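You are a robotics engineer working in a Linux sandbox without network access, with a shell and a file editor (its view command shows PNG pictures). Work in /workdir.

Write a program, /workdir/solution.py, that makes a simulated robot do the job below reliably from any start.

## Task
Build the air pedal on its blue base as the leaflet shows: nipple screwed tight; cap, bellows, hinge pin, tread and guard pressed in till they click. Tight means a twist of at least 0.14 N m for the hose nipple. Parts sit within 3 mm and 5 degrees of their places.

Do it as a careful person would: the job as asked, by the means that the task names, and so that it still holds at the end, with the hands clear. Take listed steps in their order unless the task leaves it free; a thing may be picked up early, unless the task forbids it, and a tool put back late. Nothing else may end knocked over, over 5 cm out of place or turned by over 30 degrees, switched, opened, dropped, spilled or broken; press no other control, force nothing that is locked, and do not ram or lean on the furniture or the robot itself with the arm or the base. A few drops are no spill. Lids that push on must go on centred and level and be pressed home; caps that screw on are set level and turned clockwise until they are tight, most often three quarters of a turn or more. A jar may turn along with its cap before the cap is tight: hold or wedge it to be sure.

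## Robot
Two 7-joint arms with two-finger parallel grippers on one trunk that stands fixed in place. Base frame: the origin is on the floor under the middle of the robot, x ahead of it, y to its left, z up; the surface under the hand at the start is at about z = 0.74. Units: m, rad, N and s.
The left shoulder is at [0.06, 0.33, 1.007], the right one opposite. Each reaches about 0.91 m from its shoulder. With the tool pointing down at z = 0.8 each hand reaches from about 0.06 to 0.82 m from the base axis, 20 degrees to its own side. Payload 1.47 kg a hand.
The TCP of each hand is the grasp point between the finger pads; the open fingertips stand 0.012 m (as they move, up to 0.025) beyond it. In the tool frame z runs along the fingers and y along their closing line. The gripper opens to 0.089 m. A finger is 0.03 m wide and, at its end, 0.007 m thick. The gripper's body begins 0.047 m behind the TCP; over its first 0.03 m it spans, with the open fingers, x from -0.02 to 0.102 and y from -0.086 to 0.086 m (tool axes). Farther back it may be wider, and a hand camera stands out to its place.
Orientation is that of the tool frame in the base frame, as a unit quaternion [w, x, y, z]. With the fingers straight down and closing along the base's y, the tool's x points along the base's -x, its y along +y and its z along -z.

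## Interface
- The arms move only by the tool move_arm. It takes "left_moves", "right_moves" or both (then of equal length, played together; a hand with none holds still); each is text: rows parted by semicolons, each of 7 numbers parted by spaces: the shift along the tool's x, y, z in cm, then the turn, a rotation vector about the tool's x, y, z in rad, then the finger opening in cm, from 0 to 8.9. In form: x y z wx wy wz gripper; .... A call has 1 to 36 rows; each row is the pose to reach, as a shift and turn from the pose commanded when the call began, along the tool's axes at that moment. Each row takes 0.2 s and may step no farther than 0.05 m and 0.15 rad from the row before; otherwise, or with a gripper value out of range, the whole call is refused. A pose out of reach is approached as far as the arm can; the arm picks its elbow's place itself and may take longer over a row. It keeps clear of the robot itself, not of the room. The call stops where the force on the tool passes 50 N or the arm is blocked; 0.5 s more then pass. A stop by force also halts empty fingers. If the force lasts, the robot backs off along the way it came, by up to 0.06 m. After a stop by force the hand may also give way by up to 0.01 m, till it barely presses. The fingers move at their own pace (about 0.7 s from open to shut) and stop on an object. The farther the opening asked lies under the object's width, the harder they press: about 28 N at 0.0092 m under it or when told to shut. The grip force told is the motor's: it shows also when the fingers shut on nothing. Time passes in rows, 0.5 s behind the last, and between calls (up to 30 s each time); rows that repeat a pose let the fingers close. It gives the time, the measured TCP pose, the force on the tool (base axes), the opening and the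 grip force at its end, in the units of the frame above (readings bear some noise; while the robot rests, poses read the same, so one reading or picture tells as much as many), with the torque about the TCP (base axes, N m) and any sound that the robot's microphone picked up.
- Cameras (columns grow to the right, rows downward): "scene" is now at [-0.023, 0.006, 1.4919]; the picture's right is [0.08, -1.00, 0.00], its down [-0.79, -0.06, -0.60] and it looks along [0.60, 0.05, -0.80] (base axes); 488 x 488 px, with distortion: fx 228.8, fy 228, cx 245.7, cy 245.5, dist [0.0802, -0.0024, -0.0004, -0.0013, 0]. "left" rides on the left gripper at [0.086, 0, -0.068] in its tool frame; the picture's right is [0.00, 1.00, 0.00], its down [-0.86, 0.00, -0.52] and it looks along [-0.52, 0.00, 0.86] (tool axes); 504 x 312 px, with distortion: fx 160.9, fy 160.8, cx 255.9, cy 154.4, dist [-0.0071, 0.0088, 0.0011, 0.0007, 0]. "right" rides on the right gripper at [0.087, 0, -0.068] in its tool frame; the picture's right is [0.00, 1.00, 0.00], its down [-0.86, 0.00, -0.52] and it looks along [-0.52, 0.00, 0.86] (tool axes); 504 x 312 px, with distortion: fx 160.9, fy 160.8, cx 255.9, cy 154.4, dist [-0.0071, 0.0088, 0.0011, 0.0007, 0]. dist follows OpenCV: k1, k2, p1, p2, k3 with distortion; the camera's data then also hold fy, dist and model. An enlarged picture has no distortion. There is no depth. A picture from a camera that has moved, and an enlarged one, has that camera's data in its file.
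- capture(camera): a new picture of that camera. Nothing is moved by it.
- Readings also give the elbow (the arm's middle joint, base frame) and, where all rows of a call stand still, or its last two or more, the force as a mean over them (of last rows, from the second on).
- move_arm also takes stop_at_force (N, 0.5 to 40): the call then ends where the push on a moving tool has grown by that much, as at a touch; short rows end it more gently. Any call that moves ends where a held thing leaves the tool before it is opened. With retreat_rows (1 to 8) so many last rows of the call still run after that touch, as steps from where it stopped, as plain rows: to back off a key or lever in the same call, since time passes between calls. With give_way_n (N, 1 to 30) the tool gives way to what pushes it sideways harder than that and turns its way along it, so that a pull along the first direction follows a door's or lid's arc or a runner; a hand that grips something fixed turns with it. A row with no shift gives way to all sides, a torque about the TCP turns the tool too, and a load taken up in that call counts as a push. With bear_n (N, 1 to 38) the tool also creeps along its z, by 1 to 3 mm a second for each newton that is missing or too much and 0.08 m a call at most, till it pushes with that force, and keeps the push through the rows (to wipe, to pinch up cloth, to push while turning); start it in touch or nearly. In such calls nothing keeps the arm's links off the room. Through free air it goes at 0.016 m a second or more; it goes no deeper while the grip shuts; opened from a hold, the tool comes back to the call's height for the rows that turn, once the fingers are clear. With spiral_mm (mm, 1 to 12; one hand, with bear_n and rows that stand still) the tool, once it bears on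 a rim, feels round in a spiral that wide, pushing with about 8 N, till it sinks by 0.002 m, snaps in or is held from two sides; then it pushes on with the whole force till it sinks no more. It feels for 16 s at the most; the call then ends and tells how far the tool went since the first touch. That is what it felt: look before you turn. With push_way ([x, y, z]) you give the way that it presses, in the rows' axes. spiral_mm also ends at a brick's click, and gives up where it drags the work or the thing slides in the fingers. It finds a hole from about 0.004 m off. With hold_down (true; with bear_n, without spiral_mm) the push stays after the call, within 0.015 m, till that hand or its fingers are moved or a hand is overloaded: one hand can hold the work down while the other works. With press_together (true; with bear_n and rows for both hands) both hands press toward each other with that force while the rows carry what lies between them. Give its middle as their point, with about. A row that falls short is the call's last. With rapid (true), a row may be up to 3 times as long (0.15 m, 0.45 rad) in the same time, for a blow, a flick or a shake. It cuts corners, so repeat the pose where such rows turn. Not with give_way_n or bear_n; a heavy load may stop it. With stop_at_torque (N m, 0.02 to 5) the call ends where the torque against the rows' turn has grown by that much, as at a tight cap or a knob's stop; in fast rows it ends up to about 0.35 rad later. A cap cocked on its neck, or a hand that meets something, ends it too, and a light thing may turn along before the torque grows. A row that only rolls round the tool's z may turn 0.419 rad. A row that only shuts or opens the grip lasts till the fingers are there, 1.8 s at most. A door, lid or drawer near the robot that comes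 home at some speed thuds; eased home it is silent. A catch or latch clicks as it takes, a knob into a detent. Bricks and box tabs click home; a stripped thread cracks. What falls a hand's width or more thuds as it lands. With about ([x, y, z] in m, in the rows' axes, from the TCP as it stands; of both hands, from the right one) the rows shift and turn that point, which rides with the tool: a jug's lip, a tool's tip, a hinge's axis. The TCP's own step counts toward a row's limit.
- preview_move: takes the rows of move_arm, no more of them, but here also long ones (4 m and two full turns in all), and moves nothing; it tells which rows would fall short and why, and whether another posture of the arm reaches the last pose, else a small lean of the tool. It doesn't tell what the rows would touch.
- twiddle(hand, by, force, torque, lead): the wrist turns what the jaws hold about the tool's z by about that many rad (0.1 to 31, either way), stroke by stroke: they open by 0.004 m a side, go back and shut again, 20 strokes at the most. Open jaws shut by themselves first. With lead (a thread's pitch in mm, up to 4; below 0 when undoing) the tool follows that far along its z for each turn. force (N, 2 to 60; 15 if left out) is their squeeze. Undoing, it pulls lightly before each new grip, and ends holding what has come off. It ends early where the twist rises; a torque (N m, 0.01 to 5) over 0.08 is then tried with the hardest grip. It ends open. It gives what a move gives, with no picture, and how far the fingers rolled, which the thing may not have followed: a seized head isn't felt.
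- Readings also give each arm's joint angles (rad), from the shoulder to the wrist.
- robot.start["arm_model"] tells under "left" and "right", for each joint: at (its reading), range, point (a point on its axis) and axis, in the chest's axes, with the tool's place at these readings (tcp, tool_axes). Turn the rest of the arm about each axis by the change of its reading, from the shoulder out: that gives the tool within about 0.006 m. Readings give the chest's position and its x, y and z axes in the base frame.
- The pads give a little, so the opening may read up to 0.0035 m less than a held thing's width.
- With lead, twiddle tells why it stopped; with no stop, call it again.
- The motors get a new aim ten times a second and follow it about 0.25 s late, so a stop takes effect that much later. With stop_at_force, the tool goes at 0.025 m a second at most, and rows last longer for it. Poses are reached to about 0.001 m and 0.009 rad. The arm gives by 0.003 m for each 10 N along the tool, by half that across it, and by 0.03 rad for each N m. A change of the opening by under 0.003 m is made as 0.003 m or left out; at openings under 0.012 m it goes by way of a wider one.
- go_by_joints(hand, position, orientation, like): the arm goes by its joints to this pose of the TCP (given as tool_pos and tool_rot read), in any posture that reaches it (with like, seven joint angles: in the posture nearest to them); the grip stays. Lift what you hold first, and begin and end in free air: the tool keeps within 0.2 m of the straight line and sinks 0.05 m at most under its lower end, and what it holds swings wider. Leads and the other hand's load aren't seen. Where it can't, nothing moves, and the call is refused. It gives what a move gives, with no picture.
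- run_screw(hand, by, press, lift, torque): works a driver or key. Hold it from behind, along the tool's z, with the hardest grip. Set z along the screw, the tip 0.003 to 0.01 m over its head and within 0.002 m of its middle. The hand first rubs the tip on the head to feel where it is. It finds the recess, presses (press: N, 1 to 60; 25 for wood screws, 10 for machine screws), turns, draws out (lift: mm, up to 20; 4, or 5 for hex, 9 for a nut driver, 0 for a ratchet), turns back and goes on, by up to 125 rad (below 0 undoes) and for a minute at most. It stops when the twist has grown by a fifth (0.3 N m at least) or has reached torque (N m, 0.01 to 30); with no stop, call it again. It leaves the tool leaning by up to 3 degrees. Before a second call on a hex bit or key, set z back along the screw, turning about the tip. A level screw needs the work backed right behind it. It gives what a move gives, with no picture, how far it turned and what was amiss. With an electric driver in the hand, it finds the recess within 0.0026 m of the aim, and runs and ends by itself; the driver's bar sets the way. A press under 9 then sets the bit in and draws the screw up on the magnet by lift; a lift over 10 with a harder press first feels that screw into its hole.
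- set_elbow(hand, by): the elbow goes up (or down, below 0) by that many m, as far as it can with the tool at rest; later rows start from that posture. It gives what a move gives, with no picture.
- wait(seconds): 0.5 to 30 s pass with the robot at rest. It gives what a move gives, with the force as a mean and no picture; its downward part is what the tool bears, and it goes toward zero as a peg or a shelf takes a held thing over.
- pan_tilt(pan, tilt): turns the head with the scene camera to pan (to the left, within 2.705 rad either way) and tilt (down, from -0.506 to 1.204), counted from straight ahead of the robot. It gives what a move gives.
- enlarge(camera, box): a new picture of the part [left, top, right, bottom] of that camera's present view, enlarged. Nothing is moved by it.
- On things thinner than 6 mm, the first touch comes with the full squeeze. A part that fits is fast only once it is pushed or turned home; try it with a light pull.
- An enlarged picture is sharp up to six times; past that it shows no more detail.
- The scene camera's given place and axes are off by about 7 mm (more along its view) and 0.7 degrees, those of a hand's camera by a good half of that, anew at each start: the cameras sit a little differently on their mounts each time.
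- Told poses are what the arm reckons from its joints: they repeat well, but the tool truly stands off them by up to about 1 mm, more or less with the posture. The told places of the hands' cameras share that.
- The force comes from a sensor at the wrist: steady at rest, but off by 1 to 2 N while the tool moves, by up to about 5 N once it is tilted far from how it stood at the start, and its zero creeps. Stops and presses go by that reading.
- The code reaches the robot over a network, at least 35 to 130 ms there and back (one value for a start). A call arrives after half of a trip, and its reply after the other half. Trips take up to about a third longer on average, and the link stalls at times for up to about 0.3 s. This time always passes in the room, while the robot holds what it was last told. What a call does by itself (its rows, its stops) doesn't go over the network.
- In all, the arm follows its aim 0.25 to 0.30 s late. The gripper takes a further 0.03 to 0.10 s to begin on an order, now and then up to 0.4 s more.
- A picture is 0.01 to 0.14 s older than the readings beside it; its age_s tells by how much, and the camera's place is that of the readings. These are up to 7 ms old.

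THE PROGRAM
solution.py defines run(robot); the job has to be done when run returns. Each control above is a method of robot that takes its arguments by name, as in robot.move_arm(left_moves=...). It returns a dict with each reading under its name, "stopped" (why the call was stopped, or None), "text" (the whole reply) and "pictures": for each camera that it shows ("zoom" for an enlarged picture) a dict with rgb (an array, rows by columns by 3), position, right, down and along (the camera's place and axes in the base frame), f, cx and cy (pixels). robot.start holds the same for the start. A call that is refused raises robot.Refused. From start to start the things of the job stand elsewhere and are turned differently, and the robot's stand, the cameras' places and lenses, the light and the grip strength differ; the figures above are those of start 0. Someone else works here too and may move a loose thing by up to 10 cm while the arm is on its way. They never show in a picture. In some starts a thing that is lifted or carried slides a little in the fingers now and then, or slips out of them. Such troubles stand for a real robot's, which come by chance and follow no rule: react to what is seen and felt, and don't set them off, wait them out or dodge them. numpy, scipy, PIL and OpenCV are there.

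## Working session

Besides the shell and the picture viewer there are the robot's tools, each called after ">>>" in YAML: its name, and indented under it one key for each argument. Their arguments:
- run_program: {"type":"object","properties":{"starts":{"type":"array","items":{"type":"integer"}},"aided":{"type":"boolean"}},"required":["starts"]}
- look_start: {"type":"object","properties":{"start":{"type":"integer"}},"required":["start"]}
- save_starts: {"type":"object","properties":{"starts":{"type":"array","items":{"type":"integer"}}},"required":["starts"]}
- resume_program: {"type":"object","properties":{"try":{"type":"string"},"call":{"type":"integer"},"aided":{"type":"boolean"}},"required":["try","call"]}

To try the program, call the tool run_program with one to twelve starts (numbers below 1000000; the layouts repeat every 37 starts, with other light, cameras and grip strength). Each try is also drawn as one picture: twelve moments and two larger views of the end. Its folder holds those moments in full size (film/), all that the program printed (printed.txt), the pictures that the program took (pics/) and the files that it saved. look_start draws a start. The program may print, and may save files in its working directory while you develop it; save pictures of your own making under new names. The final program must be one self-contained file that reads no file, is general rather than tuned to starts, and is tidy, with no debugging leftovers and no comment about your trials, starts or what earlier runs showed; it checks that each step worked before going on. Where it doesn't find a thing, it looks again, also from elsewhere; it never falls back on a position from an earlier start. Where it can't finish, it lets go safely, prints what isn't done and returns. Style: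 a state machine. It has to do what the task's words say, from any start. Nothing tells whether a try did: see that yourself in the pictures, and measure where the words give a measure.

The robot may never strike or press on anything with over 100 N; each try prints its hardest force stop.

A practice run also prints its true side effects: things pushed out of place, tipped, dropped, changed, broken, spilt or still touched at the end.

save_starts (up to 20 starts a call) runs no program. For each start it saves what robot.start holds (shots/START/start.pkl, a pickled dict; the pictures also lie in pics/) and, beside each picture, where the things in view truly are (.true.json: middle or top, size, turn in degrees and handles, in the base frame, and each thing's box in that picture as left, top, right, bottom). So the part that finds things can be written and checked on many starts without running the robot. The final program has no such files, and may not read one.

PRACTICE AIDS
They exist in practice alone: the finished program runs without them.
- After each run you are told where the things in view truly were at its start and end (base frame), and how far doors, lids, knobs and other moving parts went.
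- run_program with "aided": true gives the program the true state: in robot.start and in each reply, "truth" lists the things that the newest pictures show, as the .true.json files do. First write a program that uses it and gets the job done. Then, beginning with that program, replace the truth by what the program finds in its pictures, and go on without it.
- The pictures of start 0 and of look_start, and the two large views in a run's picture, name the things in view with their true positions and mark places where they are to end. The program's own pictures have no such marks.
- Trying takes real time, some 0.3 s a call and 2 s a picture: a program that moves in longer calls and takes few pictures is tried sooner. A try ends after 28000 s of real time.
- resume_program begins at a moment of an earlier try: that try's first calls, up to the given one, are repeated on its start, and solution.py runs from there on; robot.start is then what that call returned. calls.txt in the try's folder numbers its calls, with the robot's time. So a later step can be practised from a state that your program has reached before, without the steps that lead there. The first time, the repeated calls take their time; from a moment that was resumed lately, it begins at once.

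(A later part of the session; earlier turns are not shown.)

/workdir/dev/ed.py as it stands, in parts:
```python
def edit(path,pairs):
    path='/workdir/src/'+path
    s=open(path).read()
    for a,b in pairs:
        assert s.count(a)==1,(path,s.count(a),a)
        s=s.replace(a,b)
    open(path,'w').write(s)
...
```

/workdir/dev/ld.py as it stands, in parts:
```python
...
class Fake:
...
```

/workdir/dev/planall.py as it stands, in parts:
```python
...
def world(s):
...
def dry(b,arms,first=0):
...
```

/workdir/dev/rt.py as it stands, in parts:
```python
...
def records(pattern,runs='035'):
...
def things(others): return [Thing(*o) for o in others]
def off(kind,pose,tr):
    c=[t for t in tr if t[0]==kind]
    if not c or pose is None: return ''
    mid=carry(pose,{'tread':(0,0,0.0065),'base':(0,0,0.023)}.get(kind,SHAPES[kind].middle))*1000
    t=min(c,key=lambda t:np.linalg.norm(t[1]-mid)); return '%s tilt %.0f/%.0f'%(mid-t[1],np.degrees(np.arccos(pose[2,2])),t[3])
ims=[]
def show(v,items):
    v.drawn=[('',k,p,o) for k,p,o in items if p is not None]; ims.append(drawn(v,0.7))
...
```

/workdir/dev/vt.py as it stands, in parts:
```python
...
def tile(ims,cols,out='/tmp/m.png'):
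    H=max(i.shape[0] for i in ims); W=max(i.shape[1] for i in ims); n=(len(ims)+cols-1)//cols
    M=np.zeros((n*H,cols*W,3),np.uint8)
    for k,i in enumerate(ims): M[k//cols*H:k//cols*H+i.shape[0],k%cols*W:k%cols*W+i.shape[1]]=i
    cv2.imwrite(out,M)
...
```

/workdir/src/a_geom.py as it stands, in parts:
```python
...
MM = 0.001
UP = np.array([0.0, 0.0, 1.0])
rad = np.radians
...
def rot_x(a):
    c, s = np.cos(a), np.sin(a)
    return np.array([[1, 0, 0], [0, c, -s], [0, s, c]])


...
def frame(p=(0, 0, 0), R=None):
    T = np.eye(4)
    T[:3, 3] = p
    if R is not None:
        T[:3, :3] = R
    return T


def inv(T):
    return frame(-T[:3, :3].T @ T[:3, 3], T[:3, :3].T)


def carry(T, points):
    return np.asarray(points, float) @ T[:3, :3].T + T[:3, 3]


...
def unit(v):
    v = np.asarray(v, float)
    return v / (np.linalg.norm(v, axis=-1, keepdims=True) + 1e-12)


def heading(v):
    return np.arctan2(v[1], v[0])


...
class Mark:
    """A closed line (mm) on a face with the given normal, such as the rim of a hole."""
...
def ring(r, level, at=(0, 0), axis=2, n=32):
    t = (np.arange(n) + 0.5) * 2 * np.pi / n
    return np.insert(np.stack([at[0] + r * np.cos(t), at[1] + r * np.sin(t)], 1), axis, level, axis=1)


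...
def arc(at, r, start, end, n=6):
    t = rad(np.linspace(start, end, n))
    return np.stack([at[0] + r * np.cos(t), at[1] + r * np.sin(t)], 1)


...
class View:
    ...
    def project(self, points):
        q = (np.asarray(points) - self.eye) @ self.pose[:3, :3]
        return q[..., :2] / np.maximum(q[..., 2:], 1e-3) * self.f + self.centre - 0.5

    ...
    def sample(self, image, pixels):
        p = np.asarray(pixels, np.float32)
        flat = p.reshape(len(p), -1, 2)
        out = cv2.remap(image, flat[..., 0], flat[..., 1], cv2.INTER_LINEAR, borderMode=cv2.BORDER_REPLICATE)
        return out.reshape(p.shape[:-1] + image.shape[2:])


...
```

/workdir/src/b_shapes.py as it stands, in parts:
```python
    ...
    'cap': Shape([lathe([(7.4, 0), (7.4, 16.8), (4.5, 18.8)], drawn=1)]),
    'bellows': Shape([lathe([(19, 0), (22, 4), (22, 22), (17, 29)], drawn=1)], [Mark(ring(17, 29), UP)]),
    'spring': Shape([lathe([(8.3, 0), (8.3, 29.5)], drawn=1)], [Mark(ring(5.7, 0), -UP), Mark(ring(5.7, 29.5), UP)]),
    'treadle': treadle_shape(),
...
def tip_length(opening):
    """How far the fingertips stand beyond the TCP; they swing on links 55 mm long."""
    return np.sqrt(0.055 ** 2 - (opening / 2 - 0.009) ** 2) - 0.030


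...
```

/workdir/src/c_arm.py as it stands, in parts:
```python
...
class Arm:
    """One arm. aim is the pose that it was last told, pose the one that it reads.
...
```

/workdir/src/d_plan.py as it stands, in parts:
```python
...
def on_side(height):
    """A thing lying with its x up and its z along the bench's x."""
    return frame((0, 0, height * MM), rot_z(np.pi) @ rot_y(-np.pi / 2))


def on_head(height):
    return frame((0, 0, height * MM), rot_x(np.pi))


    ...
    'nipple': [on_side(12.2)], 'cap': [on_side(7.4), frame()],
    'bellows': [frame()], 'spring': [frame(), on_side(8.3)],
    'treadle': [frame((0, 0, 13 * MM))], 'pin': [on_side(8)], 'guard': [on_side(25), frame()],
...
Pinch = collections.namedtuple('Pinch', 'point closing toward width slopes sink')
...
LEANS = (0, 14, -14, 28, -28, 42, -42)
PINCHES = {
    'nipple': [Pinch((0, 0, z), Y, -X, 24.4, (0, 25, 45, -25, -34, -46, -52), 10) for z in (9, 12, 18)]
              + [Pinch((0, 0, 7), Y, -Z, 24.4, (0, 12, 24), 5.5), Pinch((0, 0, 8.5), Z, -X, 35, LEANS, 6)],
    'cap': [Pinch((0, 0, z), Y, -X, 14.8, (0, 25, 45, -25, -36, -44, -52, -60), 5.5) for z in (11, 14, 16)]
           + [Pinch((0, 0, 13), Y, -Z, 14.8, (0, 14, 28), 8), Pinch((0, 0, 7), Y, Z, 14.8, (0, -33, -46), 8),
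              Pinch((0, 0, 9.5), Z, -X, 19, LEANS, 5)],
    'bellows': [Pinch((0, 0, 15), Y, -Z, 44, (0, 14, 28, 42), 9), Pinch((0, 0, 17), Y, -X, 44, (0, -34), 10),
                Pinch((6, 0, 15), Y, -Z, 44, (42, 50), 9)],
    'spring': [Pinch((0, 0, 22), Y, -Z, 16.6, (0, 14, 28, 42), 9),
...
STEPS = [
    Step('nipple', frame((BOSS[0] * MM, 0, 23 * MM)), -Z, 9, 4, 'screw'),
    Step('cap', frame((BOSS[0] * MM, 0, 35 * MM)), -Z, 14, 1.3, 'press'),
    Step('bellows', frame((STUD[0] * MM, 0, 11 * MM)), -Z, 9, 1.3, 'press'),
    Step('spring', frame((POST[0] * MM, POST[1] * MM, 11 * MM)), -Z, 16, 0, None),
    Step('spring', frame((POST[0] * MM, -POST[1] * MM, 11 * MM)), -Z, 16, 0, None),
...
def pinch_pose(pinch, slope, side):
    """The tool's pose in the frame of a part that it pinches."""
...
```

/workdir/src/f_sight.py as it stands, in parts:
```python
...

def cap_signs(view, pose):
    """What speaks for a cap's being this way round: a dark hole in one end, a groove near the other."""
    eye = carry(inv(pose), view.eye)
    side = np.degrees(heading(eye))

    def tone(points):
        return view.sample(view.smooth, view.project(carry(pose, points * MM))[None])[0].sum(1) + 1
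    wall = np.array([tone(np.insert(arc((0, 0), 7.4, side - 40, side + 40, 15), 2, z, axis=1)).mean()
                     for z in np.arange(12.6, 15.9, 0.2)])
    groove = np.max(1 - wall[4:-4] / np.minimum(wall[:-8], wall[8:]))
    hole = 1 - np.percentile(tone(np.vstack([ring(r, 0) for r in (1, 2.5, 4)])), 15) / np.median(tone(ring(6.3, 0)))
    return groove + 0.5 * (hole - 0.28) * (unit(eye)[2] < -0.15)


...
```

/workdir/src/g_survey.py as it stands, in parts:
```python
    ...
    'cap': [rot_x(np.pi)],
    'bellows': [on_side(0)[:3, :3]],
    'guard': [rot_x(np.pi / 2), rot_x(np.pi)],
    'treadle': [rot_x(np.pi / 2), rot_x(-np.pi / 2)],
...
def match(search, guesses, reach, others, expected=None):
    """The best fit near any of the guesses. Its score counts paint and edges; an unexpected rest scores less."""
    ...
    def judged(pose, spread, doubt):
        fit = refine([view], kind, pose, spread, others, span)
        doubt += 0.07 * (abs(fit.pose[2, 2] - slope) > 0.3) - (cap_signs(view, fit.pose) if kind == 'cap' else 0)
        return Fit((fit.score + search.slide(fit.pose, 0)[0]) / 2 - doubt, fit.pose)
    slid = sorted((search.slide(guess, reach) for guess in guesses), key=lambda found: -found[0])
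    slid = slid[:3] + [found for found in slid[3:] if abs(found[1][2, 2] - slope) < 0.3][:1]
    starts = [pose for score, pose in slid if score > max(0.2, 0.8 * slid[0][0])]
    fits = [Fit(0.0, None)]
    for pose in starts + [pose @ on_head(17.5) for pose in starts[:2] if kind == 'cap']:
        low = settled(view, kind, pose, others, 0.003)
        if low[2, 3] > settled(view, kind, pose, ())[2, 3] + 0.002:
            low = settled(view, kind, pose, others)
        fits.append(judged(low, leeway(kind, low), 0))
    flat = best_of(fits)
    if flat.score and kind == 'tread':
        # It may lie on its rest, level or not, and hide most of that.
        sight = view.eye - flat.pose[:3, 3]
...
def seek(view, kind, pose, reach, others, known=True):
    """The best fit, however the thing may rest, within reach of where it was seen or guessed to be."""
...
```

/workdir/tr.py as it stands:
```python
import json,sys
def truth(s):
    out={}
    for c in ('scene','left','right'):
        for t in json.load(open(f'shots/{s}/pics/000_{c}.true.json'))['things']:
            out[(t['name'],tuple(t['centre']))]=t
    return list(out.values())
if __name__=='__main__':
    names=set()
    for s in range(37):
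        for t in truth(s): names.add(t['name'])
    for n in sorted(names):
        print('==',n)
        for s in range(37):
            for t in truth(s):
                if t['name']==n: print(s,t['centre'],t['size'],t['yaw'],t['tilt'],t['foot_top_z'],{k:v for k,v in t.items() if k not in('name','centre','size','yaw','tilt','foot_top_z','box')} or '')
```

```bash
cd /workdir; cat dev/ld.py | head -40; cat > /tmp/ovl.py <<'EOF'
exec(open('/workdir/dev/ld.py').read())
LINES={'nipple':(1.3,10.7),'cap':(0,16.8),'bellows':(4,22),'spring':(0,29.5),'pin':(0,15.3)}
for kind,(lo,hi) in LINES.items():
    for rank,p in enumerate(PINCHES[kind]):
        if abs(p.closing[2])>0.5: continue
        out=[]
        for s in p.slopes:
            pose=pinch_pose(p,rad(s),1)
            pts=np.c_[np.zeros((100,2)),np.linspace(lo,hi,100)]*MM
            q=carry(inv(pose),pts)/MM
            tip=tip_length(p.width*MM)/MM
            inside=(np.abs(q[:,0])<14.5)&(q[:,2]<tip)&(q[:,2]>tip-38)
            depth=np.minimum(14.5-np.abs(q[:,0]),tip-q[:,2]).max()
            out.append('%d: %.1f/%.1f'%(s,inside.mean()*(hi-lo),depth))
        print(kind,rank,p.point,p.toward,' | '.join(out))
EOF
python3 /tmp/ovl.py
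```

```text
import sys,json,glob,os,pickle,time
sys.path.insert(0,'/workdir')
for f in sorted(glob.glob('/workdir/src/[a-y]_*.py')): exec(compile(open(f).read(),f,'exec'))
np.set_printoptions(precision=4,suppress=True,linewidth=170)
class Fake:
    class Refused(Exception): pass
    def __init__(s,n): s.start=pickle.load(open(f'/workdir/shots/{n}/start.pkl','rb'))
exec(open('/workdir/dev/truthpose.py').read())
from tr import truth
_s=open('/workdir/dev/vt.py').read(); exec(_s[_s.index('def load'):])
def dataset(): return {int(f.split('start')[1].split('/')[0]):pickle.load(open(f,'rb')) for f in sorted(glob.glob('/workdir/runs/032_*/data.pkl'))}
if os.path.exists('/tmp/m.png'): os.remove('/tmp/m.png')
def mkview(l,mount=None):
    v=View(l['data'],mount); v.name=l['tag']
    if l['cam']!='scene':
        seat=np.array([[0,-0.8555,-0.5178,0.0868],[1,0,0,0.0003],[0,-0.5178,0.8555,-0.068],[0,0,0,1]])
        w={'nipple':24.4,'cap':14.8,'bellows':44,'spring':16.6,'pin':16,'treadle':58,'tread':48,'guard':3}.get(l['tag'],71)
        v.hand=(v.told@inv(seat),w*MM+0.018)
    return v
def tbase(d):
    items=d['items']+[t for l in d['log'] for t in (l['truth'] or [])]
    b=[t for t in true_things(items) if t.kind=='base']; return b[0].pose
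nipple 0 (0, 0, 9) [-1. -0. -0.] 0: 9.4/10.0 | 25: 6.4/5.8 | 45: 9.4/7.1 | -25: 9.4/7.5 | -34: 9.4/7.2 | -46: 9.4/7.1 | -52: 9.4/7.1
nipple 1 (0, 0, 12) [-1. -0. -0.] 0: 9.4/10.0 | 25: 3.4/3.0 | 45: 8.6/6.2 | -25: 9.4/7.5 | -34: 9.4/7.2 | -46: 8.4/6.0 | -52: 6.5/5.1
nipple 2 (0, 0, 18) [-1. -0. -0.] 0: 7.1/7.2 | 25: 0.0/-2.4 | 45: 2.7/1.9 | -25: 9.4/6.0 | -34: 7.5/4.2 | -46: 2.3/1.7 | -52: 0.6/0.4
nipple 3 (0, 0, 7) [-0. -0. -1.] 0: 9.1/9.2 | 12: 7.6/7.5 | 24: 8.9/4.2
cap 0 (0, 0, 11) [-1. -0. -0.] 0: 16.8/5.5 | 25: 8.4/4.1 | 45: 10.9/3.9 | -25: 13.4/4.1 | -36: 11.4/3.9 | -44: 10.9/3.9 | -52: 10.1/3.9 | -60: 8.9/4.0
cap 1 (0, 0, 14) [-1. -0. -0.] 0: 16.8/5.5 | 25: 5.4/4.1 | 45: 8.2/3.8 | -25: 14.3/4.1 | -36: 10.4/3.9 | -44: 8.6/3.9 | -52: 7.1/3.9 | -60: 6.0/4.0
cap 2 (0, 0, 16) [-1. -0. -0.] 0: 15.3/5.5 | 25: 3.4/3.0 | 45: 6.4/3.9 | -25: 12.6/4.1 | -36: 8.4/3.9 | -44: 6.6/3.9 | -52: 5.2/3.9 | -60: 4.0/3.4
cap 3 (0, 0, 13) [-0. -0. -1.] 0: 11.8/11.8 | 14: 10.4/8.4 | 28: 11.8/5.5
cap 4 (0, 0, 7) [0. 0. 1.] 0: 15.0/14.5 | -33: 15.0/8.2 | -46: 15.0/10.4
bellows 0 (0, 0, 15) [-0. -0. -1.] 0: 15.8/14.5 | 14: 14.6/9.3 | 28: 15.8/7.5 | 42: 15.8/10.7
bellows 1 (0, 0, 17) [-1. -0. -0.] 0: 18.0/10.0 | -34: 18.0/7.2
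bellows 2 (6, 0, 15) [-0. -0. -1.] 42: 10.6/7.9 | 50: 8.8/5.7
spring 0 (0, 0, 22) [-0. -0. -1.] 0: 16.5/14.5 | 14: 15.0/9.4 | 28: 16.5/7.7 | 42: 16.5/11.0
spring 1 (0, 0, 23) [-1. -0. -0.] 0: 20.9/6.0 | -25: 15.3/4.5 | -33: 13.0/4.3 | -46: 12.1/4.1 | -52: 11.2/4.2
pin 0 (0, 0, 19) [-1. -0. -0.] 0: 10.7/5.8 | -12: 15.3/3.4
pin 1 (0, 0, 22) [-1. -0. -0.] 0: 7.8/5.8 | -12: 13.5/2.8
pin 2 (0, 0, 8) [-1. -0. -0.] 0: 15.3/5.5 | 25: 9.8/4.1 | -25: 10.6/4.1 | 42: 11.0/3.9 | -42: 10.9/3.9
```

```bash
cd /workdir; cat > /tmp/falls.py <<'EOF'
import glob,re,collections
out=collections.defaultdict(list)
for f in sorted(glob.glob('runs/0[34]*_start*/log.txt')):
    L=open(f).read().split('\n'); kind=None; pend=None; plan=''
    for l in L:
        m=re.match(r'[A-Z_]+ step \d (\w+)',l)
        if m: kind=m.group(1); st=l.split()[0]
        if l.startswith('   plan'): plan=l.split()[8]
        if l.startswith('!! SETBACK') and ('slipped' in l or 'left the tool' in l): pend=(kind,st,plan)
        m=re.match(r'    ~ true (\w+) \[(.*?)\] yaw \S+ tilt (\d+)',l)
        if m and pend and m.group(1)==pend[0]:
            out[pend[0]].append('%s:%s(h%s)'%(pend[1][:2],m.group(3),pend[2])); pend=None
for k,v in out.items(): print(k,len(v),' '.join(v))
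print(len(glob.glob('runs/0[34]*_start*/log.txt')))
EOF
python3 /tmp/falls.py; cat dev/planall.py; cat dev/stress.py | head -60
```

```text
cap 8 TA:90(h52) SE:90(h52) TA:90(h51) TA:90(h59) PU:180(h3) PU:141(h0) SE:0(h44) SE:90(h52)
nipple 13 TA:122(h0) TA:88(h25) PU:90(h0) SE:0(h52) SE:122(h51) TA:49(h52) SE:90(h34) SE:122(h52) TA:122(h13) SE:90(h46) SE:0(h51) TA:0(h36) SE:0(h35)
guard 7 SE:90(h0) PU:180(h0) SE:90(h46) PU:90(h0) TA:90(h46) TA:90(h19) SE:180(h31)
tread 1 PU:0(h0)
spring 5 SE:0(h14) TA:180(h13) SE:90(h14) PU:90(h64) SE:0(h13)
treadle 2 TA:0(h0) TA:12(h0)
bellows 4 SE:180(h0) TA:180(h14) PU:90(h14) PU:90(h13)
81
exec(open('/workdir/dev/ld.py').read())
BASES={11:(0.644,0.05),18:(0.694,0.05),25:(0.644,0.0),30:(0.644,-0.05)}
def world(s):
    it=truth(s); th=true_things(it)
    if not any(t.kind=='base' for t in th): th.append(Thing('base',frame((*BASES[s],TABLE))))
    b=Bench(); b.things=th; base=b.base=[t for t in th if t.kind=='base'][0]; b.fence(base)
    L=[t for t in it if t['name']=='leaflet']
    if L: R=rot_z(rad(L[0]['yaw']+90)); th.append(Thing('leaflet',frame(np.array([*L[0]['centre'][:2],TABLE])-R@[0.095,0,0],R)))
    else:
        far=[carry(t.pose,t.shape.corners) for t in th]; far=np.vstack(far); far=far[np.abs(far[:,1]-base.pose[1,3])<0.22]
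        th.append(Thing('leaflet',frame((max(base.pose[0,3]+0.175,far[:,0].max()+0.008),base.pose[1,3],TABLE))))
    return b,base
def desc(T):
    return 'tilt %3d yaw %4d cam%s'%(np.degrees(angle(T[:3,2],-UP)),np.degrees(heading(-T[:3,0])),'^' if T[2,0]>0.01 else 'v')
def dry(b,arms,first=0):
    out=[]; base=b.base
    for st in STEPS[first:]:
        kind=st.kind; c=[t for t in b.all(kind) if not t.fitted]
        if not c: out.append(kind+'?'); continue
        t=c[0]; seat=base.pose@st.seat; rel=shifted(seat,-st.way*(st.hang)*MM); rise=-st.way*(st.clear+(5 if kind=='pin' else 35))*MM; pl=arms if kind!='pin' else arms[1:]
        o=kind[:3]+kind[6:7]
        for _ in range(4):
            p=b.plan(arms,t,rel,rise,pl); o+=' %s%.1f'%(p.arm.side[0],p.cost)
            if p.cost>4:
                t0=time.time(); s=b.shove(arms,t)
                if s: o+=' SHOVE(%s %s %s %.0fs)'%(s.arm.side[0],np.round(s.slide[:2]*1000),desc(s.pose),time.time()-t0); t.pose=shifted(t.pose,s.slide); continue
                o+=' NOSHOVE'; break
            if p.stopover is None: break
            t.pose=p.stopover
        t.pose=seat; t.fitted=True
        try:
            if st.fasten=='screw': a,ps,sw=b.stroke(arms,t,seat); o+=' s%s%d/%d'%(a.side[0],np.degrees(sw),np.degrees(angle(ps[:3,2],-UP)))
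            if st.fasten=='press':
                a,T=b.tips_at(pl,t,carry(shifted(seat,-st.way*0.0053),[0,0,t.shape.corners[:,2].max()]),st.way,0.0 if kind in('cap','pin') else 0.013); o+=' p%d'%np.degrees(angle(T[:3,2],-UP)+0.01) if T[2,2]>-0.99 else ''
            if kind=='pin': a,T=b.tips_at(arms[:1],base,carry(base.pose,np.array([-74,37,28])*MM),-Y,0.013); o+=' b'+desc(T)[5:8]
        except Setback as e: o+=' NOFAST'
        out.append(o)
    return '|'.join(out)
if __name__=='__main__':
  for s in map(int,sys.argv[1:]):
    r=Fake(s); arms=[Arm(r,'left'),Arm(r,'right')]; b,base=world(s); t0=time.time(); o=dry(b,arms)
    print(s,'%.0fs'%(time.time()-t0),o,flush=True)
# parts dropped against obstacles: is there a way to get them?
import sys; A=sys.argv[1:]; sys.argv=sys.argv[:1]
src=open('/workdir/dev/planall.py').read(); exec(src[:src.index("if __name__")])
rng=np.random.default_rng(int(A[0])); N=int(A[1]); kinds=A[2].split(',') if len(A)>2 else ['nipple','cap','bellows','spring','pin','tread','guard','treadle']
shots=[s for s in range(37) if os.path.exists(f'/workdir/shots/{s}/start.pkl')]
for n in range(N):
    s=int(rng.choice(shots)); kind=str(rng.choice(kinds))
    r=Fake(s); arms=[Arm(r,'left'),Arm(r,'right')]; b,base=world(s)
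    k=[st.kind for st in STEPS].index(kind); st=STEPS[k]
    for prev in STEPS[:k]:
        c=[t for t in b.all(prev.kind) if not t.fitted]
        if c: c[0].pose=base.pose@prev.seat; c[0].fitted=True
    c=[t for t in b.all(kind) if not t.fitted]
    if not c: continue
    t=c[0]; others=b.besides(t)
    rests=RESTS[kind]+([frame(R=R) for R in TUMBLES.get(kind,[])] if rng.random()<0.3 else [])
    ri=int(rng.integers(len(rests))); poses=resting(kind,[rests[ri]],5); P=poses[rng.integers(len(poses))]
    P=frame(R=rot_z(np.pi*rng.integers(2)))@P
    o=rng.choice([x for x in others if not x.fitted]+[base]*2+b.all('board')*2)
    for _ in range(200):
        way=rot_z(rng.uniform(0,6.28))@X; found=None
        for d in np.arange(0.3,0,-0.002):
            pose=shifted(P,(*(o.middle+way*d)[:2],TABLE))
            if headroom(kind,pose,[o])<0.0015: break
            found=pose
        if found is not None and headroom(kind,found,others)>0.001 and b.within(found[:3,3]) and 0.36<found[0,3]<0.8: break
    else: continue
    if len(A)>3 and str(n) not in A[3].split(','): continue
    t.pose=found; mid=t.middle.copy(); t0=time.time()
    seat=base.pose@st.seat; rel=shifted(seat,-st.way*st.hang*MM); rise=-st.way*(st.clear+(5 if kind=='pin' else 35))*MM; pl=arms if kind!='pin' else arms[1:]
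    out=''; ok=False; shoves=0
    for _ in range(6):
        p=b.plan(arms,t,rel,rise,pl); out+=' %s%.1f'%(p.arm.side[0],p.cost)
        if p.cost>4*(1+shoves/2):
            shoves+=1; sh=b.shove(arms,t)
            if sh:
                m=min([x for x in b.all(*SEAT_OF) if not x.fitted],key=lambda x:np.linalg.norm(np.cross(unit(sh.slide),x.middle-carry(sh.pose,(0,0,0.02)))[2:])+x.shape.gap(carry(inv(x.pose)@sh.pose,[(0,0,0.022)]))[0]+(9 if (x.middle-carry(sh.pose,(0,0,0.02)))@sh.slide<0 else 0))
                out+=' SHOVE(%s %s %s %s)'%(m.kind,sh.arm.side[0],np.round(sh.slide[:2]*1000),sh.frees); m.pose=shifted(m.pose,sh.slide); continue
            out+=' NOSHOVE'
            if not np.isfinite(p.cost): break
            continue
        if p.stopover is None: ok=True; break
        t.pose=p.stopover
    print('ok  ' if ok else 'FAIL',n,s,kind,'rest',ri,'by',o.kind,np.round(mid*1000),'%.0fs'%(time.time()-t0),out,flush=True)
```

```bash
cd /workdir; cp -r src /tmp/src_047; python3 - <<'EOF'
import sys; sys.path.insert(0,'dev')
from ed import *
edit('d_plan.py',[
("""    'bellows': [frame()], 'spring'""","""    'bellows': [frame(), on_side(22)], 'spring'"""),
("""    'nipple': [Pinch((0, 0, z), Y, -X, 24.4, (0, 25, 45, -25, -34, -46, -52), 10) for z in (9, 12, 18)]
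              + [Pinch((0, 0, 7), Y, -Z, 24.4, (0, 12, 24), 5.5), Pinch((0, 0, 8.5), Z, -X, 35, LEANS, 6)],
""","""    'nipple': [Pinch((0, 0, z), Y, -X, 24.4, (0, 45, -25, -34, -46, -52), 10) for z in (9, 12)]
              + [Pinch((0, 0, 17), Y, -X, 24.4, (0, -25, -34), 10), Pinch((0, 0, 7), Y, -X, 24.4, (25,), 10),
                 Pinch((0, 0, 7), Y, -Z, 24.4, (0, 12, 24), 5.5), Pinch((0, 0, 8.5), Z, -X, 35, LEANS, 6)],
"""),
("""                Pinch((6, 0, 15), Y, -Z, 44, (42, 50), 9)],""",
"""                Pinch((6, 0, 15), Y, -Z, 44, (42, 50), 9), Pinch((4, 0, 14), Y, Z, 44, (-42, -50), 9)],"""),
])
edit('b_shapes.py',[("""drawn=1)], [Mark(ring(17, 29), UP)]),""","""drawn=1)],
                     [Mark(ring(17, 29), UP), Mark(ring(19, 0), -UP), Mark(ring(6.3, 0), -UP)]),""")])
edit('f_sight.py',[('''def cap_signs(view, pose):
    """What speaks for a cap's being this way round: a dark hole in one end, a groove near the other."""
    eye = carry(inv(pose), view.eye)
    side = np.degrees(heading(eye))

    def tone(points):
        return view.sample(view.smooth, view.project(carry(pose, points * MM))[None])[0].sum(1) + 1
    wall = np.array([tone(np.insert(arc((0, 0), 7.4, side - 40, side + 40, 15), 2, z, axis=1)).mean()
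                     for z in np.arange(12.6, 15.9, 0.2)])
    groove = np.max(1 - wall[4:-4] / np.minimum(wall[:-8], wall[8:]))
    hole = 1 - np.percentile(tone(np.vstack([ring(r, 0) for r in (1, 2.5, 4)])), 15) / np.median(tone(ring(6.3, 0)))
    return groove + 0.5 * (hole - 0.28) * (unit(eye)[2] < -0.15)
''','''# Parts that look much the same on their heads: their length, and a radius on the rim of the hole in their foot (mm).
REVERSIBLE = {'cap': (17.5, 6.3), 'bellows': (29, 11)}


def end_signs(view, kind, pose):
    """What speaks for a part's being this way round: a dark hole in its foot, and a groove near a cap's head."""
    if kind not in REVERSIBLE:
        return 0.0
    eye = carry(inv(pose), view.eye)
    side = np.degrees(heading(eye))

    def tone(points):
        return view.sample(view.smooth, view.project(carry(pose, points * MM))[None])[0].sum(1) + 1
    inside = np.percentile(tone(np.vstack([ring(r, 0) for r in (1, 2.5, 4)])), 15)
    hole = 0.5 * (0.72 - inside / np.median(tone(ring(REVERSIBLE[kind][1], 0)))) * (unit(eye)[2] < -0.15)
    if kind != 'cap':
        return hole
    wall = np.array([tone(np.insert(arc((0, 0), 7.4, side - 40, side + 40, 15), 2, z, axis=1)).mean()
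                     for z in np.arange(12.6, 15.9, 0.2)])
    return hole + np.max(1 - wall[4:-4] / np.minimum(wall[:-8], wall[8:]))
''')])
edit('g_survey.py',[
("""    'bellows': [on_side(0)[:3, :3]],
""","""    'bellows': [rot_x(np.pi)],
"""),
("""- (cap_signs(view, fit.pose) if kind == 'cap' else 0)""","""- end_signs(view, kind, fit.pose)"""),
("""    for pose in starts + [pose @ on_head(17.5) for pose in starts[:2] if kind == 'cap']:""",
"""    for pose in starts + [pose @ on_head(REVERSIBLE[kind][0]) for pose in starts[:2] if kind in REVERSIBLE]:"""),
])
EOF
cat dev/rt.py; cat dev/z_debug.py | head -120
```

```text
# replays saved views: rt.py seek KIND | load | base
import sys; A=sys.argv[1:]; sys.argv=sys.argv[:1]
exec(open('/workdir/dev/ov.py').read())
import re,types
np.set_printoptions(precision=1,suppress=True)
def records(pattern,runs='035'):
    for d in sorted(glob.glob('/workdir/runs/%s_*'%runs)):
        tr=[]; fresh=False; allt={}
        for l in open(d+'/log.txt'):
            m=re.match(r'\s+~ true (\w+) \[(.*?)\] yaw (\S+) tilt (\S+)',l)
            if m:
                if not fresh: tr=[]
                fresh=True; tr.append((m.group(1),np.array(m.group(2).split(),float),float(m.group(3)),float(m.group(4))))
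            elif not l.startswith('     '): fresh=False
            m=re.match(pattern,l)
            if m:
                try: v=getview(d,int(m.group(1)))
                except Exception: continue
                yield d.split('start')[1],v,m,tr
def things(others): return [Thing(*o) for o in others]
def off(kind,pose,tr):
    c=[t for t in tr if t[0]==kind]
    if not c or pose is None: return ''
    mid=carry(pose,{'tread':(0,0,0.0065),'base':(0,0,0.023)}.get(kind,SHAPES[kind].middle))*1000
    t=min(c,key=lambda t:np.linalg.norm(t[1]-mid)); return '%s tilt %.0f/%.0f'%(mid-t[1],np.degrees(np.arccos(pose[2,2])),t[3])
ims=[]
def show(v,items):
    v.drawn=[('',k,p,o) for k,p,o in items if p is not None]; ims.append(drawn(v,0.7))
if A and A[0]=='seek':
    seen=collections.Counter()
    for s,v,m,tr in records(r'\s+seek v(\d+) (\w+) (%s) ([\d.]+)'%A[1],*A[2:]):
        seen[s]+=1
        if seen[s]>4: continue
        _,kind,pose,others=[x for x in v.drawn if x[0]=='seek'][0] if v.drawn else (0,0,None,0)
        if pose is None: continue
        t0=time.time(); f=seek(v,kind,pose,0.02,things(others),v.cam!='scene')
        if v.cam=='scene': tr=[]
        print(s,v.n,v.cam,'old %s new %.2f'%(m.group(4),f.score),'at',carry(f.pose,SHAPES[kind].middle)*1000,'turn %.0f'%np.degrees(apart(like(kind,f.pose,pose) if kind in SEAT_OF else f.pose,pose)[1]),'tilt %.0f'%np.degrees(np.arccos(f.pose[2,2])),'|',off(kind,pose,tr),'->',off(kind,f.pose,tr),'%.1fs'%(time.time()-t0),flush=True)
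        show(v,[(kind,f.pose,others)])
    tile(ims[:24],5)
if A and A[0]=='load':
    for s,v,m,tr in records(r'\s+load v(\d+) (\w+) ([\d.]+)',*A[1:]):
        _,kind,pose,others=[x for x in v.drawn if x[0]=='load'][0]
        if s=='21' and v.n>55: continue
        t=Thing(kind,pose); b=Bench(); b.things=things(others)+[t]
        arm=types.SimpleNamespace(load=t,pose=v.hand[0],opening=v.hand[1],first_hold=inv(pose)@v.hand[0],span={'bellows':0.044,'tread':0.048}.get(kind,v.hand[1]))
        sc=[]; R=refine
        def refine(*a,**k): f=R(*a,**k); sc.append(round(float(f.score),2)); return f
        fix_load(v,arm,b); refine=R
        d=np.linalg.norm(carry(pose,t.shape.corners)-carry(t.pose,t.shape.corners),axis=1).max()*1000
        if d>1.5 or max(sc)<0.5 and kind!='bellows':
            print(s,v.n,kind,m.group(3),sc,'moved %.1f'%d,off(kind,pose,tr),'->',off(kind,t.pose,tr),flush=True); show(v,[(kind,t.pose,others)])
    tile(ims[:24],4)
if A and A[0]=='base':
    E=[]
    for s,v,m,tr in records(r'\s+base v(\d+) (\w+) ',*A[1:]):
        _,kind,pose,others=[x for x in v.drawn if x[0]=='base'][0]
        if v.cam=='scene': start=levelled(pose); continue
        if s=='21' and v.n>55: continue
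        b=Bench(); b.base=Thing('base',pose); b.things=things(others)+[b.base]
        for t in b.things[:-1]: t.fitted=np.linalg.norm(t.middle-b.base.middle)<0.1 and not any(x[0]=='load' and np.allclose(x[2],t.pose) for x in v.drawn)
        b.move_base(start); sc=[]; R=refine
        def refine(*a,**k): f=R(*a,**k); sc.append(round(float(f.score),2)); return f
        try: trim_base(v,b)
        except Setback: print('SETBACK',s,v.n)
        refine=R
        t=[t for t in tr if t[0]=='base']
        if t:
            e=[(p[:2,3]*1000-t[0][1][:2]) for p in (start,pose,b.base.pose)]; E.append(e)
            if np.linalg.norm(e[2])>2 or not sc or sc[0]<0.5: print(s,v.n,sc,*e,flush=True)
    E=np.array(E); print(np.percentile(np.linalg.norm(E,axis=2),[50,90,99],axis=0).round(2).tolist())


# ---- development only ----
import pickle as _pickle, time as _time, os as _os
np.set_printoptions(precision=4, suppress=True, linewidth=200)
_log = open('log.txt', 'w'); _n = [0]; _T0 = _time.time(); _truth = []; _calls = [0]
def L(*a):
    _log.write(' '.join(str(x) for x in a) + '\n'); _log.flush()
def _mm(v): return '[' + ' '.join('%.1f' % x for x in np.asarray(v) * 1000) + ']'
def _f(v, n=1): return '[' + ' '.join('%.*f' % (n, x) for x in v) + ']'
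def _desc(T): return 'tilt %d yaw %d cam%s' % (np.degrees(angle(T[:3, 2], -UP)), np.degrees(heading(-T[:3, 0])), '^' if T[2, 0] > 0.01 else 'v')
def _diff(kind, a, b):
    m = SHAPES[kind].middle
    if kind in SEAT_OF: a = like(kind, a, b)
    return _mm(carry(a, m) - carry(b, m)) + _f(np.degrees(rotvec(a[:3, :3] @ b[:3, :3].T)))
def _extra(text): return ' | '.join(l for l in text.split('\n') if l and not l.startswith(('t:', 'left_', 'right_', 'chest', 'head', 'left joints', 'right joints')))[:200]
_order = Arm.order
def order(self, control, **k):
    _calls[0] += 1
    try: _order(self, control, **k)
    except Setback as e: L('      refused', e); raise
    rows = k.get(self.side + '_moves')
    L('      %s %s %s p%s F%s M%s o%.1f/%.0f %s %s' % (self.text[:10].split('\n')[0], self.side[0], 'J' if 'like' in k else 'r%d' % (rows.count(';') + 1), _mm(self.pose[:3, 3]), _f(self.force), _f(self.torque, 2), self.opening * 1000, self.squeeze, 'STOP' if self.stopped else '', _extra(self.text)))
Arm.order = order
_push = Arm.push
def push(self, way, depth, limit, *a, **k):
    p = self.pose[:3, 3]; f = _push(self, way, depth, limit, *a, **k); d = self.pose[:3, 3] - p
    L('   push depth %.1f limit %d -> went %.1f side %s force %.1f clicks %d' % (depth * 1000, limit, d @ way * 1000, _mm(d - way * (d @ way)), f, self.clicks)); return f
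Arm.push = push
_views = []
_look = Camera.look
def look(self, *a, **k):
    v = _look(self, *a, **k); v.n = len(_views); v.cam = self.name; v.drawn = []; _views.append(v)
    if len(_views) > 6: _flush(_views[-7]); _views[-7] = None
    return v
Camera.look = look
_os.makedirs('v', exist_ok=True)
def _flush(v):
    if v is None: return
    _pickle.dump(dict(jpg=cv2.imencode('.png', v.rgb)[1], told=v.told, pose=v.pose, f=v.f, centre=v.centre, hand=v.hand, cam=v.cam, drawn=v.drawn), open('v/%03d.pkl' % v.n, 'wb'))
def _draw(v, tag, kind, pose, others=()):
    if pose is not None: v.drawn.append((tag, kind, pose.copy(), [(t.kind, t.pose.copy()) for t in others]))
_scores = []
_refine = refine
def refine(views, kind, pose, *a, **k):
    f = _refine(views, kind, pose, *a, **k); _scores.append(f.score)
    import sys as _s
    who = _s._getframe(1).f_code.co_name
    if who in ('take_state', 'sits', 'align'):
        L('   refine v%d %s %s %.2f %s' % (views[-1].n, who, kind, f.score, _diff(kind, f.pose, pose))); _draw(views[-1], who, kind, f.pose, a[1])
    return f
_seek = seek
def seek(view, kind, pose, reach, others, *a):
    f = _seek(view, kind, pose, reach, others, *a)
    L('   seek v%d %s %s %.2f %s' % (view.n, view.cam, kind, f.score, '' if f.pose is None else 'at ' + _mm(carry(f.pose, SHAPES[kind].middle)) + ' moved ' + _diff(kind, f.pose, pose))); _draw(view, 'seek', kind, f.pose, others); return f
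_fix_base = fix_base
def fix_base(view, bench, *a):
    p = bench.base.pose; del _scores[:]
    try: _fix_base(view, bench, *a)
    finally:
        L('   base v%d %s %s at %s %.1f moved %s' % (view.n, view.cam, _f(_scores, 2), _mm(bench.base.pose[:3, 3]), np.degrees(heading(bench.base.pose[:3, 0])), _diff('base', bench.base.pose, p))); _draw(view, 'base', 'base', bench.base.pose, bench.besides(bench.base))
_trim_base = trim_base
def trim_base(view, bench, *a):
    p = bench.base.pose; del _scores[:]
    try: _trim_base(view, bench, *a)
    finally:
        L('   base v%d %s %s at %s %.1f moved %s' % (view.n, view.cam, _f(_scores, 2), _mm(bench.base.pose[:3, 3]), np.degrees(heading(bench.base.pose[:3, 0])), _diff('base', bench.base.pose, p))); _draw(view, 'base', 'base', bench.base.pose, bench.besides(bench.base))
_fix_load = fix_load
def fix_load(view, arm, bench):
    p = arm.pose @ inv(arm.hold); del _scores[:]; t = arm.load
    try: _fix_load(view, arm, bench)
    finally:
        L('   load v%d %s %.2f/%.2f in tool %s' % (view.n, t.kind, _scores[0], max(_scores), _diff(t.kind, inv(arm.pose) @ t.pose, inv(arm.pose) @ p))); _draw(view, 'load', t.kind, t.pose, bench.besides(t))
_calibrate = calibrate
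def calibrate(views, base, *a):
    m, f = _calibrate(views, base, *a); L('   calibrate %s %.2f mount %s%s base %s' % (views[0].cam, f.score, _mm(m[:3]), _f(np.degrees(m[3:]), 2), _mm(f.pose[:3, 3])))
    for v in views: _draw(v, 'cal', 'base', f.pose)
    return m, f
_choose = Job.choose
def choose(self):
    t, p = _choose(self); L('   plan %s %s cost %.2f w %.0f %s %s' % (t.kind, p.arm.side, p.cost, p.width * 1000, _desc(p.tool), '' if p.stopover is None else 'stopover ' + _mm(p.stopover[:3, 3]))); return t, p
Job.choose = choose
_shove = Bench.shove
def shove(self, *a):
    s = _shove(self, *a); L('   shove', s and '%s %s %s' % (s.arm.side, _desc(s.pose), _mm(s.slide) + str(s.frees))); return s
Bench.shove = shove
_short = Job.short_of_seat
def short(self):
    s = _short(self); L('   short %.1f off %s' % (s, _diff(self.part.kind, self.part.pose, self.seat(s)))); return s
Job.short_of_seat = short
_twist = Arm.twist
def twist(self, c):
    t = _twist(self, c); L('     twist %.3f' % t); return t
Arm.twist = twist
def _wrap(name):
    f = getattr(Job, name)
    def g(self):
        L('%s step %d %s  [calls %d views %d real %.0fs] %s' % (name[:-6].upper(), self.done, STEPS[self.done].kind if self.done < len(STEPS) else '', _calls[0], len(_views), _time.time() - _T0, self.arm.side[0] + ' ' + _desc(self.arm.pose)))
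        _pickle.dump(dict(things=[(t.kind, t.pose, t.fitted) for t in self.bench.things]), open('v/state%03d_%s.pkl' % (len(_views), name), 'wb'))
        try: return f(self)
        except Setback as e: L('!! SETBACK', e); raise
    setattr(Job, name, g)
for _name in [n for n in dir(Job) if n.endswith('_state')]: _wrap(_name)
_KIND = {'pedal base': 'base', 'hose nipple': 'nipple', 'dust cap': 'cap', 'air bellows': 'bellows', 'return spring': 'spring', 'pedal treadle': 'treadle', 'hinge pin': 'pin', 'ribbed tread': 'tread', 'toe guard': 'guard'}
_job = []
def _spy(robot):
    enlarge = robot.enlarge
    def spied(**k):
        r = enlarge(**k); j = _job[0]
        if r.get('truth') and j.done < len(STEPS) and k['camera'] != 'scene':
            for t in r['truth']:
                if _KIND.get(t['name']) in (STEPS[j.done].kind, 'base'): L('    ~ true', _KIND[t['name']], _mm(t['centre']), 'yaw', t['yaw'], 'tilt', t['tilt'], '' if not j.part or t['name'] == 'pedal base' else 'mine ' + _mm(j.part.middle))
        return r
    robot.enlarge = spied
def run(robot):
    _pickle.dump({k: v for k, v in robot.start.items() if k != 'pictures'}, open('start.pkl', 'wb'))
    _job.append(Job(robot))
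    try: _spy(robot)
    except Exception as e: L('no spy', e)
    try: _job[0].run()
```

```bash
cd /workdir; cat > /tmp/bel.py <<'EOF'
import sys; A0=sys.argv[1:]; sys.argv=sys.argv[:1]
exec(open('/workdir/dev/rt.py').read())
for s,v,m,tr in records(r'\s+seek v(\d+) (\w+) (bellows) ([\d.]+)',A0[0]):
    if len(A0)>1 and s not in A0[1].split(','): continue
    d=[x for x in v.drawn if x[0]=='seek']
    if not d: continue
    _,kind,pose,others=d[0]
    t0=time.time(); f=seek(v,kind,pose,0.02,things(others),v.cam!='scene')
    if v.cam=='scene': tr=[]
    print(s,v.n,v.cam,'old %s new %.2f'%(m.group(4),f.score),'tilt %.0f'%np.degrees(np.arccos(np.clip(f.pose[2,2],-1,1))),'axis',f.pose[:3,2].round(1),'signs %.2f %.2f'%(end_signs(v,kind,f.pose),end_signs(v,kind,f.pose@on_head(29))),'|',off(kind,f.pose,tr),'%.1fs'%(time.time()-t0),flush=True)
    if abs(f.pose[2,2])<0.5 or v.n in(54,55): show(v,[(kind,f.pose,others)])
if ims: tile(ims[:24],4)
EOF
python3 /tmp/bel.py 047
```

```text
100012 18 scene old 1.01 new 1.01 tilt 0 axis [0. 0. 1.] signs -0.00 -0.13 |  0.7s
100012 42 left old 1.05 new 1.05 tilt 0 axis [-0.  0.  1.] signs -0.00 -0.13 | [0.3 0.  0.5] tilt 0/0 0.7s
100012 47 scene old 1.00 new 1.00 tilt 0 axis [0. 0. 1.] signs -0.00 -0.13 |  0.7s
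100012 48 left old 1.06 new 1.06 tilt 0 axis [-0.  0.  1.] signs -0.00 -0.12 | [0.1 0.2 0.4] tilt 0/0 0.7s
100013 19 scene old 1.14 new 1.14 tilt 0 axis [-0.  0.  1.] signs -0.00 -0.14 |  0.8s
100013 63 right old 1.04 new 1.03 tilt 0 axis [-0.  0.  1.] signs -0.00 -0.12 | [-1.9 -0.7  0.8] tilt 0/0 0.7s
100014 18 scene old 1.02 new 1.02 tilt 0 axis [-0. -0.  1.] signs -0.00 -0.14 |  0.8s
100014 48 left old 0.99 new 0.99 tilt 0 axis [0. 0. 1.] signs -0.00 -0.12 | [0.  0.5 0.4] tilt 0/0 0.7s
100015 18 scene old 0.99 new 0.99 tilt 0 axis [-0.  0.  1.] signs -0.00 -0.12 |  0.7s
100015 43 right old 1.02 new 1.02 tilt 0 axis [ 0. -0.  1.] signs -0.00 -0.12 | [-0.3  1.   0.7] tilt 0/0 0.7s
100016 18 scene old 1.06 new 1.06 tilt 0 axis [-0.  0.  1.] signs -0.00 -0.13 |  0.7s
100016 44 left old 1.12 new 1.13 tilt 0 axis [-0. -0.  1.] signs -0.00 -0.12 | [0.7 0.8 0.3] tilt 0/0 0.7s
100017 18 scene old 1.11 new 1.12 tilt 0 axis [-0.  0.  1.] signs -0.00 -0.14 |  0.7s
100017 46 left old 1.03 new 1.03 tilt 0 axis [-0.  0.  1.] signs -0.00 -0.12 | [ 0.  -0.4  0.4] tilt 0/0 0.7s
100018 21 scene old 1.15 new 1.15 tilt 0 axis [-0. -0.  1.] signs -0.00 -0.13 |  0.7s
100018 70 left old 1.00 new 1.00 tilt 0 axis [-0. -0.  1.] signs -0.00 -0.14 | [-1.4 -0.4  0.5] tilt 0/0 0.7s
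100018 74 scene old 1.15 new 1.15 tilt 0 axis [-0. -0.  1.] signs -0.00 -0.13 |  0.7s
100018 75 left old 1.00 new 1.00 tilt 0 axis [-0.  0.  1.] signs -0.00 -0.14 | [-1.4 -0.3  0.4] tilt 0/0 0.7s
100019 18 scene old 1.05 new 1.05 tilt 0 axis [-0.  0.  1.] signs -0.00 -0.14 |  0.7s
100019 41 left old 1.04 new 1.03 tilt 0 axis [-0.  0.  1.] signs -0.00 -0.11 | [-1.   0.3  0.5] tilt 0/0 0.7s
100020 18 scene old 1.08 new 1.08 tilt 0 axis [-0. -0.  1.] signs -0.00 -0.13 |  0.7s
100021 18 scene old 1.16 new 1.16 tilt 0 axis [-0.  0.  1.] signs -0.00 -0.14 |  0.7s
100021 48 left old 0.99 new 0.99 tilt 0 axis [ 0. -0.  1.] signs -0.00 -0.14 | [ 0.2 -0.1  0.2] tilt 0/0 0.7s
100022 18 scene old 1.01 new 1.01 tilt 0 axis [-0.  0.  1.] signs -0.00 -0.14 |  0.7s
100022 44 left old 1.05 new 1.05 tilt 0 axis [-0.  0.  1.] signs -0.00 -0.13 | [-0.7  1.   0.7] tilt 0/0 0.6s
100023 21 scene old 1.08 new 1.09 tilt 0 axis [-0.  0.  1.] signs -0.00 -0.13 |  0.7s
100023 50 left old 0.99 new 0.99 tilt 0 axis [-0.  0.  1.] signs -0.00 -0.10 | [-1.2  0.9  0.6] tilt 0/0 0.6s
100023 54 scene old 0.93 new 1.32 tilt 180 axis [ 0. -0. -1.] signs 0.29 -0.00 |  0.7s
100023 55 left old 0.85 new 1.20 tilt 180 axis [ 0.  0. -1.] signs 0.28 -0.00 | [-0.6  0.5 -1.1] tilt 180/180 0.7s
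100023 70 scene old 0.94 new 1.27 tilt 180 axis [ 0. -0. -1.] signs 0.28 -0.00 |  0.7s
100023 71 right old 0.88 new 1.19 tilt 180 axis [-0. -0. -1.] signs 0.25 -0.00 | [-0.8  1.7 -0.8] tilt 180/180 0.7s
100023 86 scene old 0.93 new 1.26 tilt 180 axis [ 0. -0. -1.] signs 0.28 -0.00 |  0.7s
100023 87 left old 0.87 new 1.17 tilt 180 axis [-0. -0. -1.] signs 0.27 -0.00 | [-0.5 -0.3 -1.2] tilt 180/180 0.6s
100023 91 scene old 0.94 new 1.25 tilt 180 axis [ 0. -0. -1.] signs 0.26 -0.00 |  0.7s
100023 92 left old 0.87 new 1.18 tilt 180 axis [-0.  0. -1.] signs 0.28 -0.00 | [-0.7  0.5 -1.3] tilt 180/180 0.6s
100023 107 scene old 0.93 new 1.26 tilt 180 axis [ 0. -0. -1.] signs 0.27 -0.00 |  0.7s
100023 108 left old 0.87 new 1.17 tilt 180 axis [-0.  0. -1.] signs 0.26 -0.00 | [-0.8  0.5 -1.3] tilt 180/180 0.6s
100023 123 scene old 0.86 new 1.24 tilt 90 axis [ 0.9 -0.4 -0. ] signs 0.19 -0.00 |  0.7s
100023 124 left old 0.99 new 1.04 tilt 90 axis [ 0.9 -0.4 -0. ] signs -0.00 -0.13 | [-0.1  0.3  0.7] tilt 90/90 0.7s
100023 125 left old 0.89 new 1.21 tilt 90 axis [ 0.9 -0.4 -0. ] signs 0.18 -0.00 | [-0.5  0.5  0.8] tilt 90/90 0.7s
100023 140 scene old 0.92 new 1.38 tilt 180 axis [-0.  0. -1.] signs 0.30 -0.00 |  0.7s
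100023 141 left old 0.96 new 1.16 tilt 180 axis [-0.  0. -1.] signs 0.24 -0.00 | [-194.9  117.9  -22.3] tilt 180/180 0.7s
100023 156 scene old 0.94 new 1.03 tilt 90 axis [-1.   0.3  0. ] signs -0.00 -0.12 |  0.7s
100023 157 right old 0.92 new 1.01 tilt 90 axis [-1.   0.3  0. ] signs -0.00 -0.00 | [0.  1.7 1.1] tilt 90/90 0.6s
100023 158 right old 0.87 new 0.88 tilt 90 axis [-1.   0.3  0. ] signs -0.00 -0.12 | [-1.5  1.3  0.3] tilt 90/90 0.7s
100023 173 scene old 1.15 new 1.16 tilt 0 axis [-0. -0.  1.] signs -0.00 -0.13 |  0.7s
100023 174 right old 0.98 new 0.98 tilt 0 axis [-0.  0.  1.] signs -0.00 -0.14 | [-1.1  0.7 -0.3] tilt 0/0 0.7s
```

View /tmp/m.png

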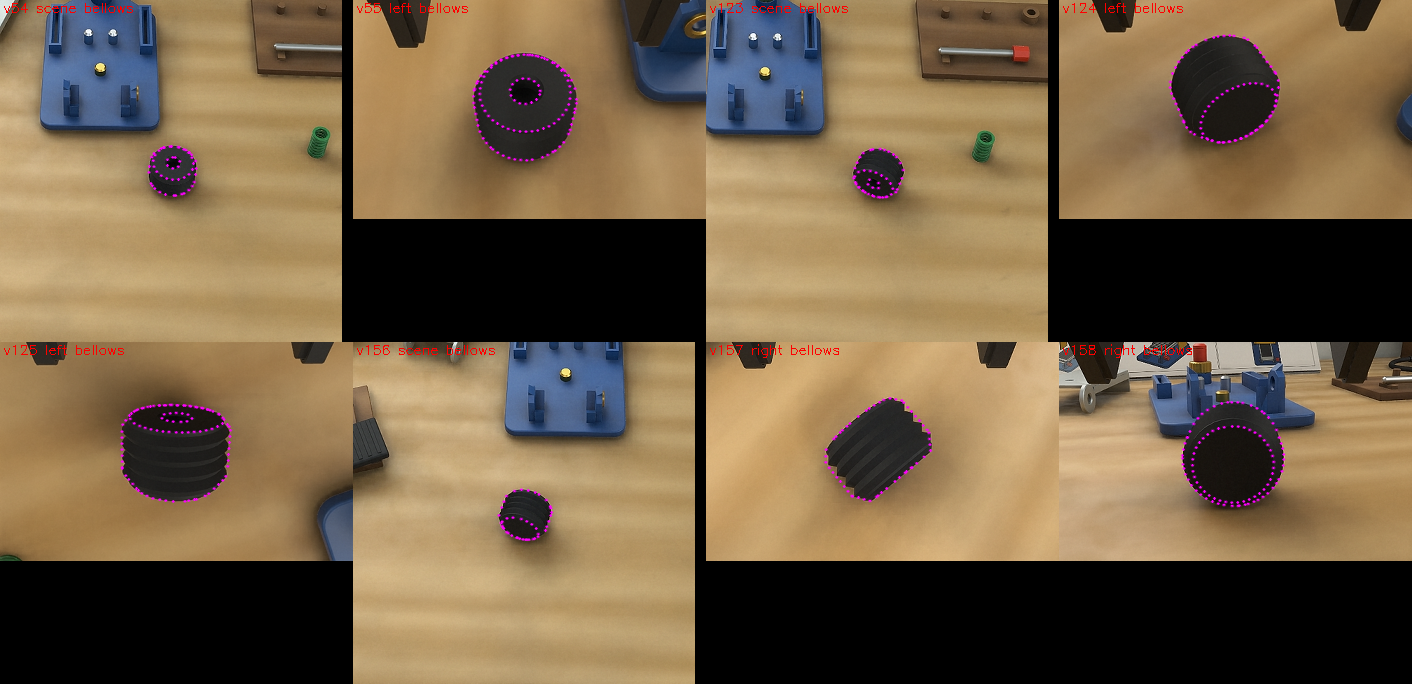

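```bash
cd /workdir; nproc; cat > /tmp/pn.py <<'EOF'
import sys; A=sys.argv[1:]; sys.argv=sys.argv[:1]
src=open('/workdir/dev/planall.py').read(); src=src[:src.index("if __name__")]
if A[0]=='old': src=src.replace("exec(open('/workdir/dev/ld.py').read())","exec(open('/workdir/dev/ld.py').read().replace('/workdir/src/','/tmp/src_047/'))")
exec(src)
STEPS[:]=STEPS[:1]
for s in range(int(A[1]),int(A[2])):
    if not os.path.exists(f'/workdir/shots/{s}/start.pkl'): continue
    r=Fake(s); arms=[Arm(r,'left'),Arm(r,'right')]; b,base=world(s); print(s,dry(b,arms),flush=True)
EOF
export OMP_NUM_THREADS=1 OPENBLAS_NUM_THREADS=1; (python3 /tmp/pn.py old 0 37 > /tmp/o.txt &  python3 /tmp/pn.py new 0 37 > /tmp/n.txt; wait); paste /tmp/o.txt /tmp/n.txt | column -t -s$'\t'
```

```text
2bash: column: command not found
```

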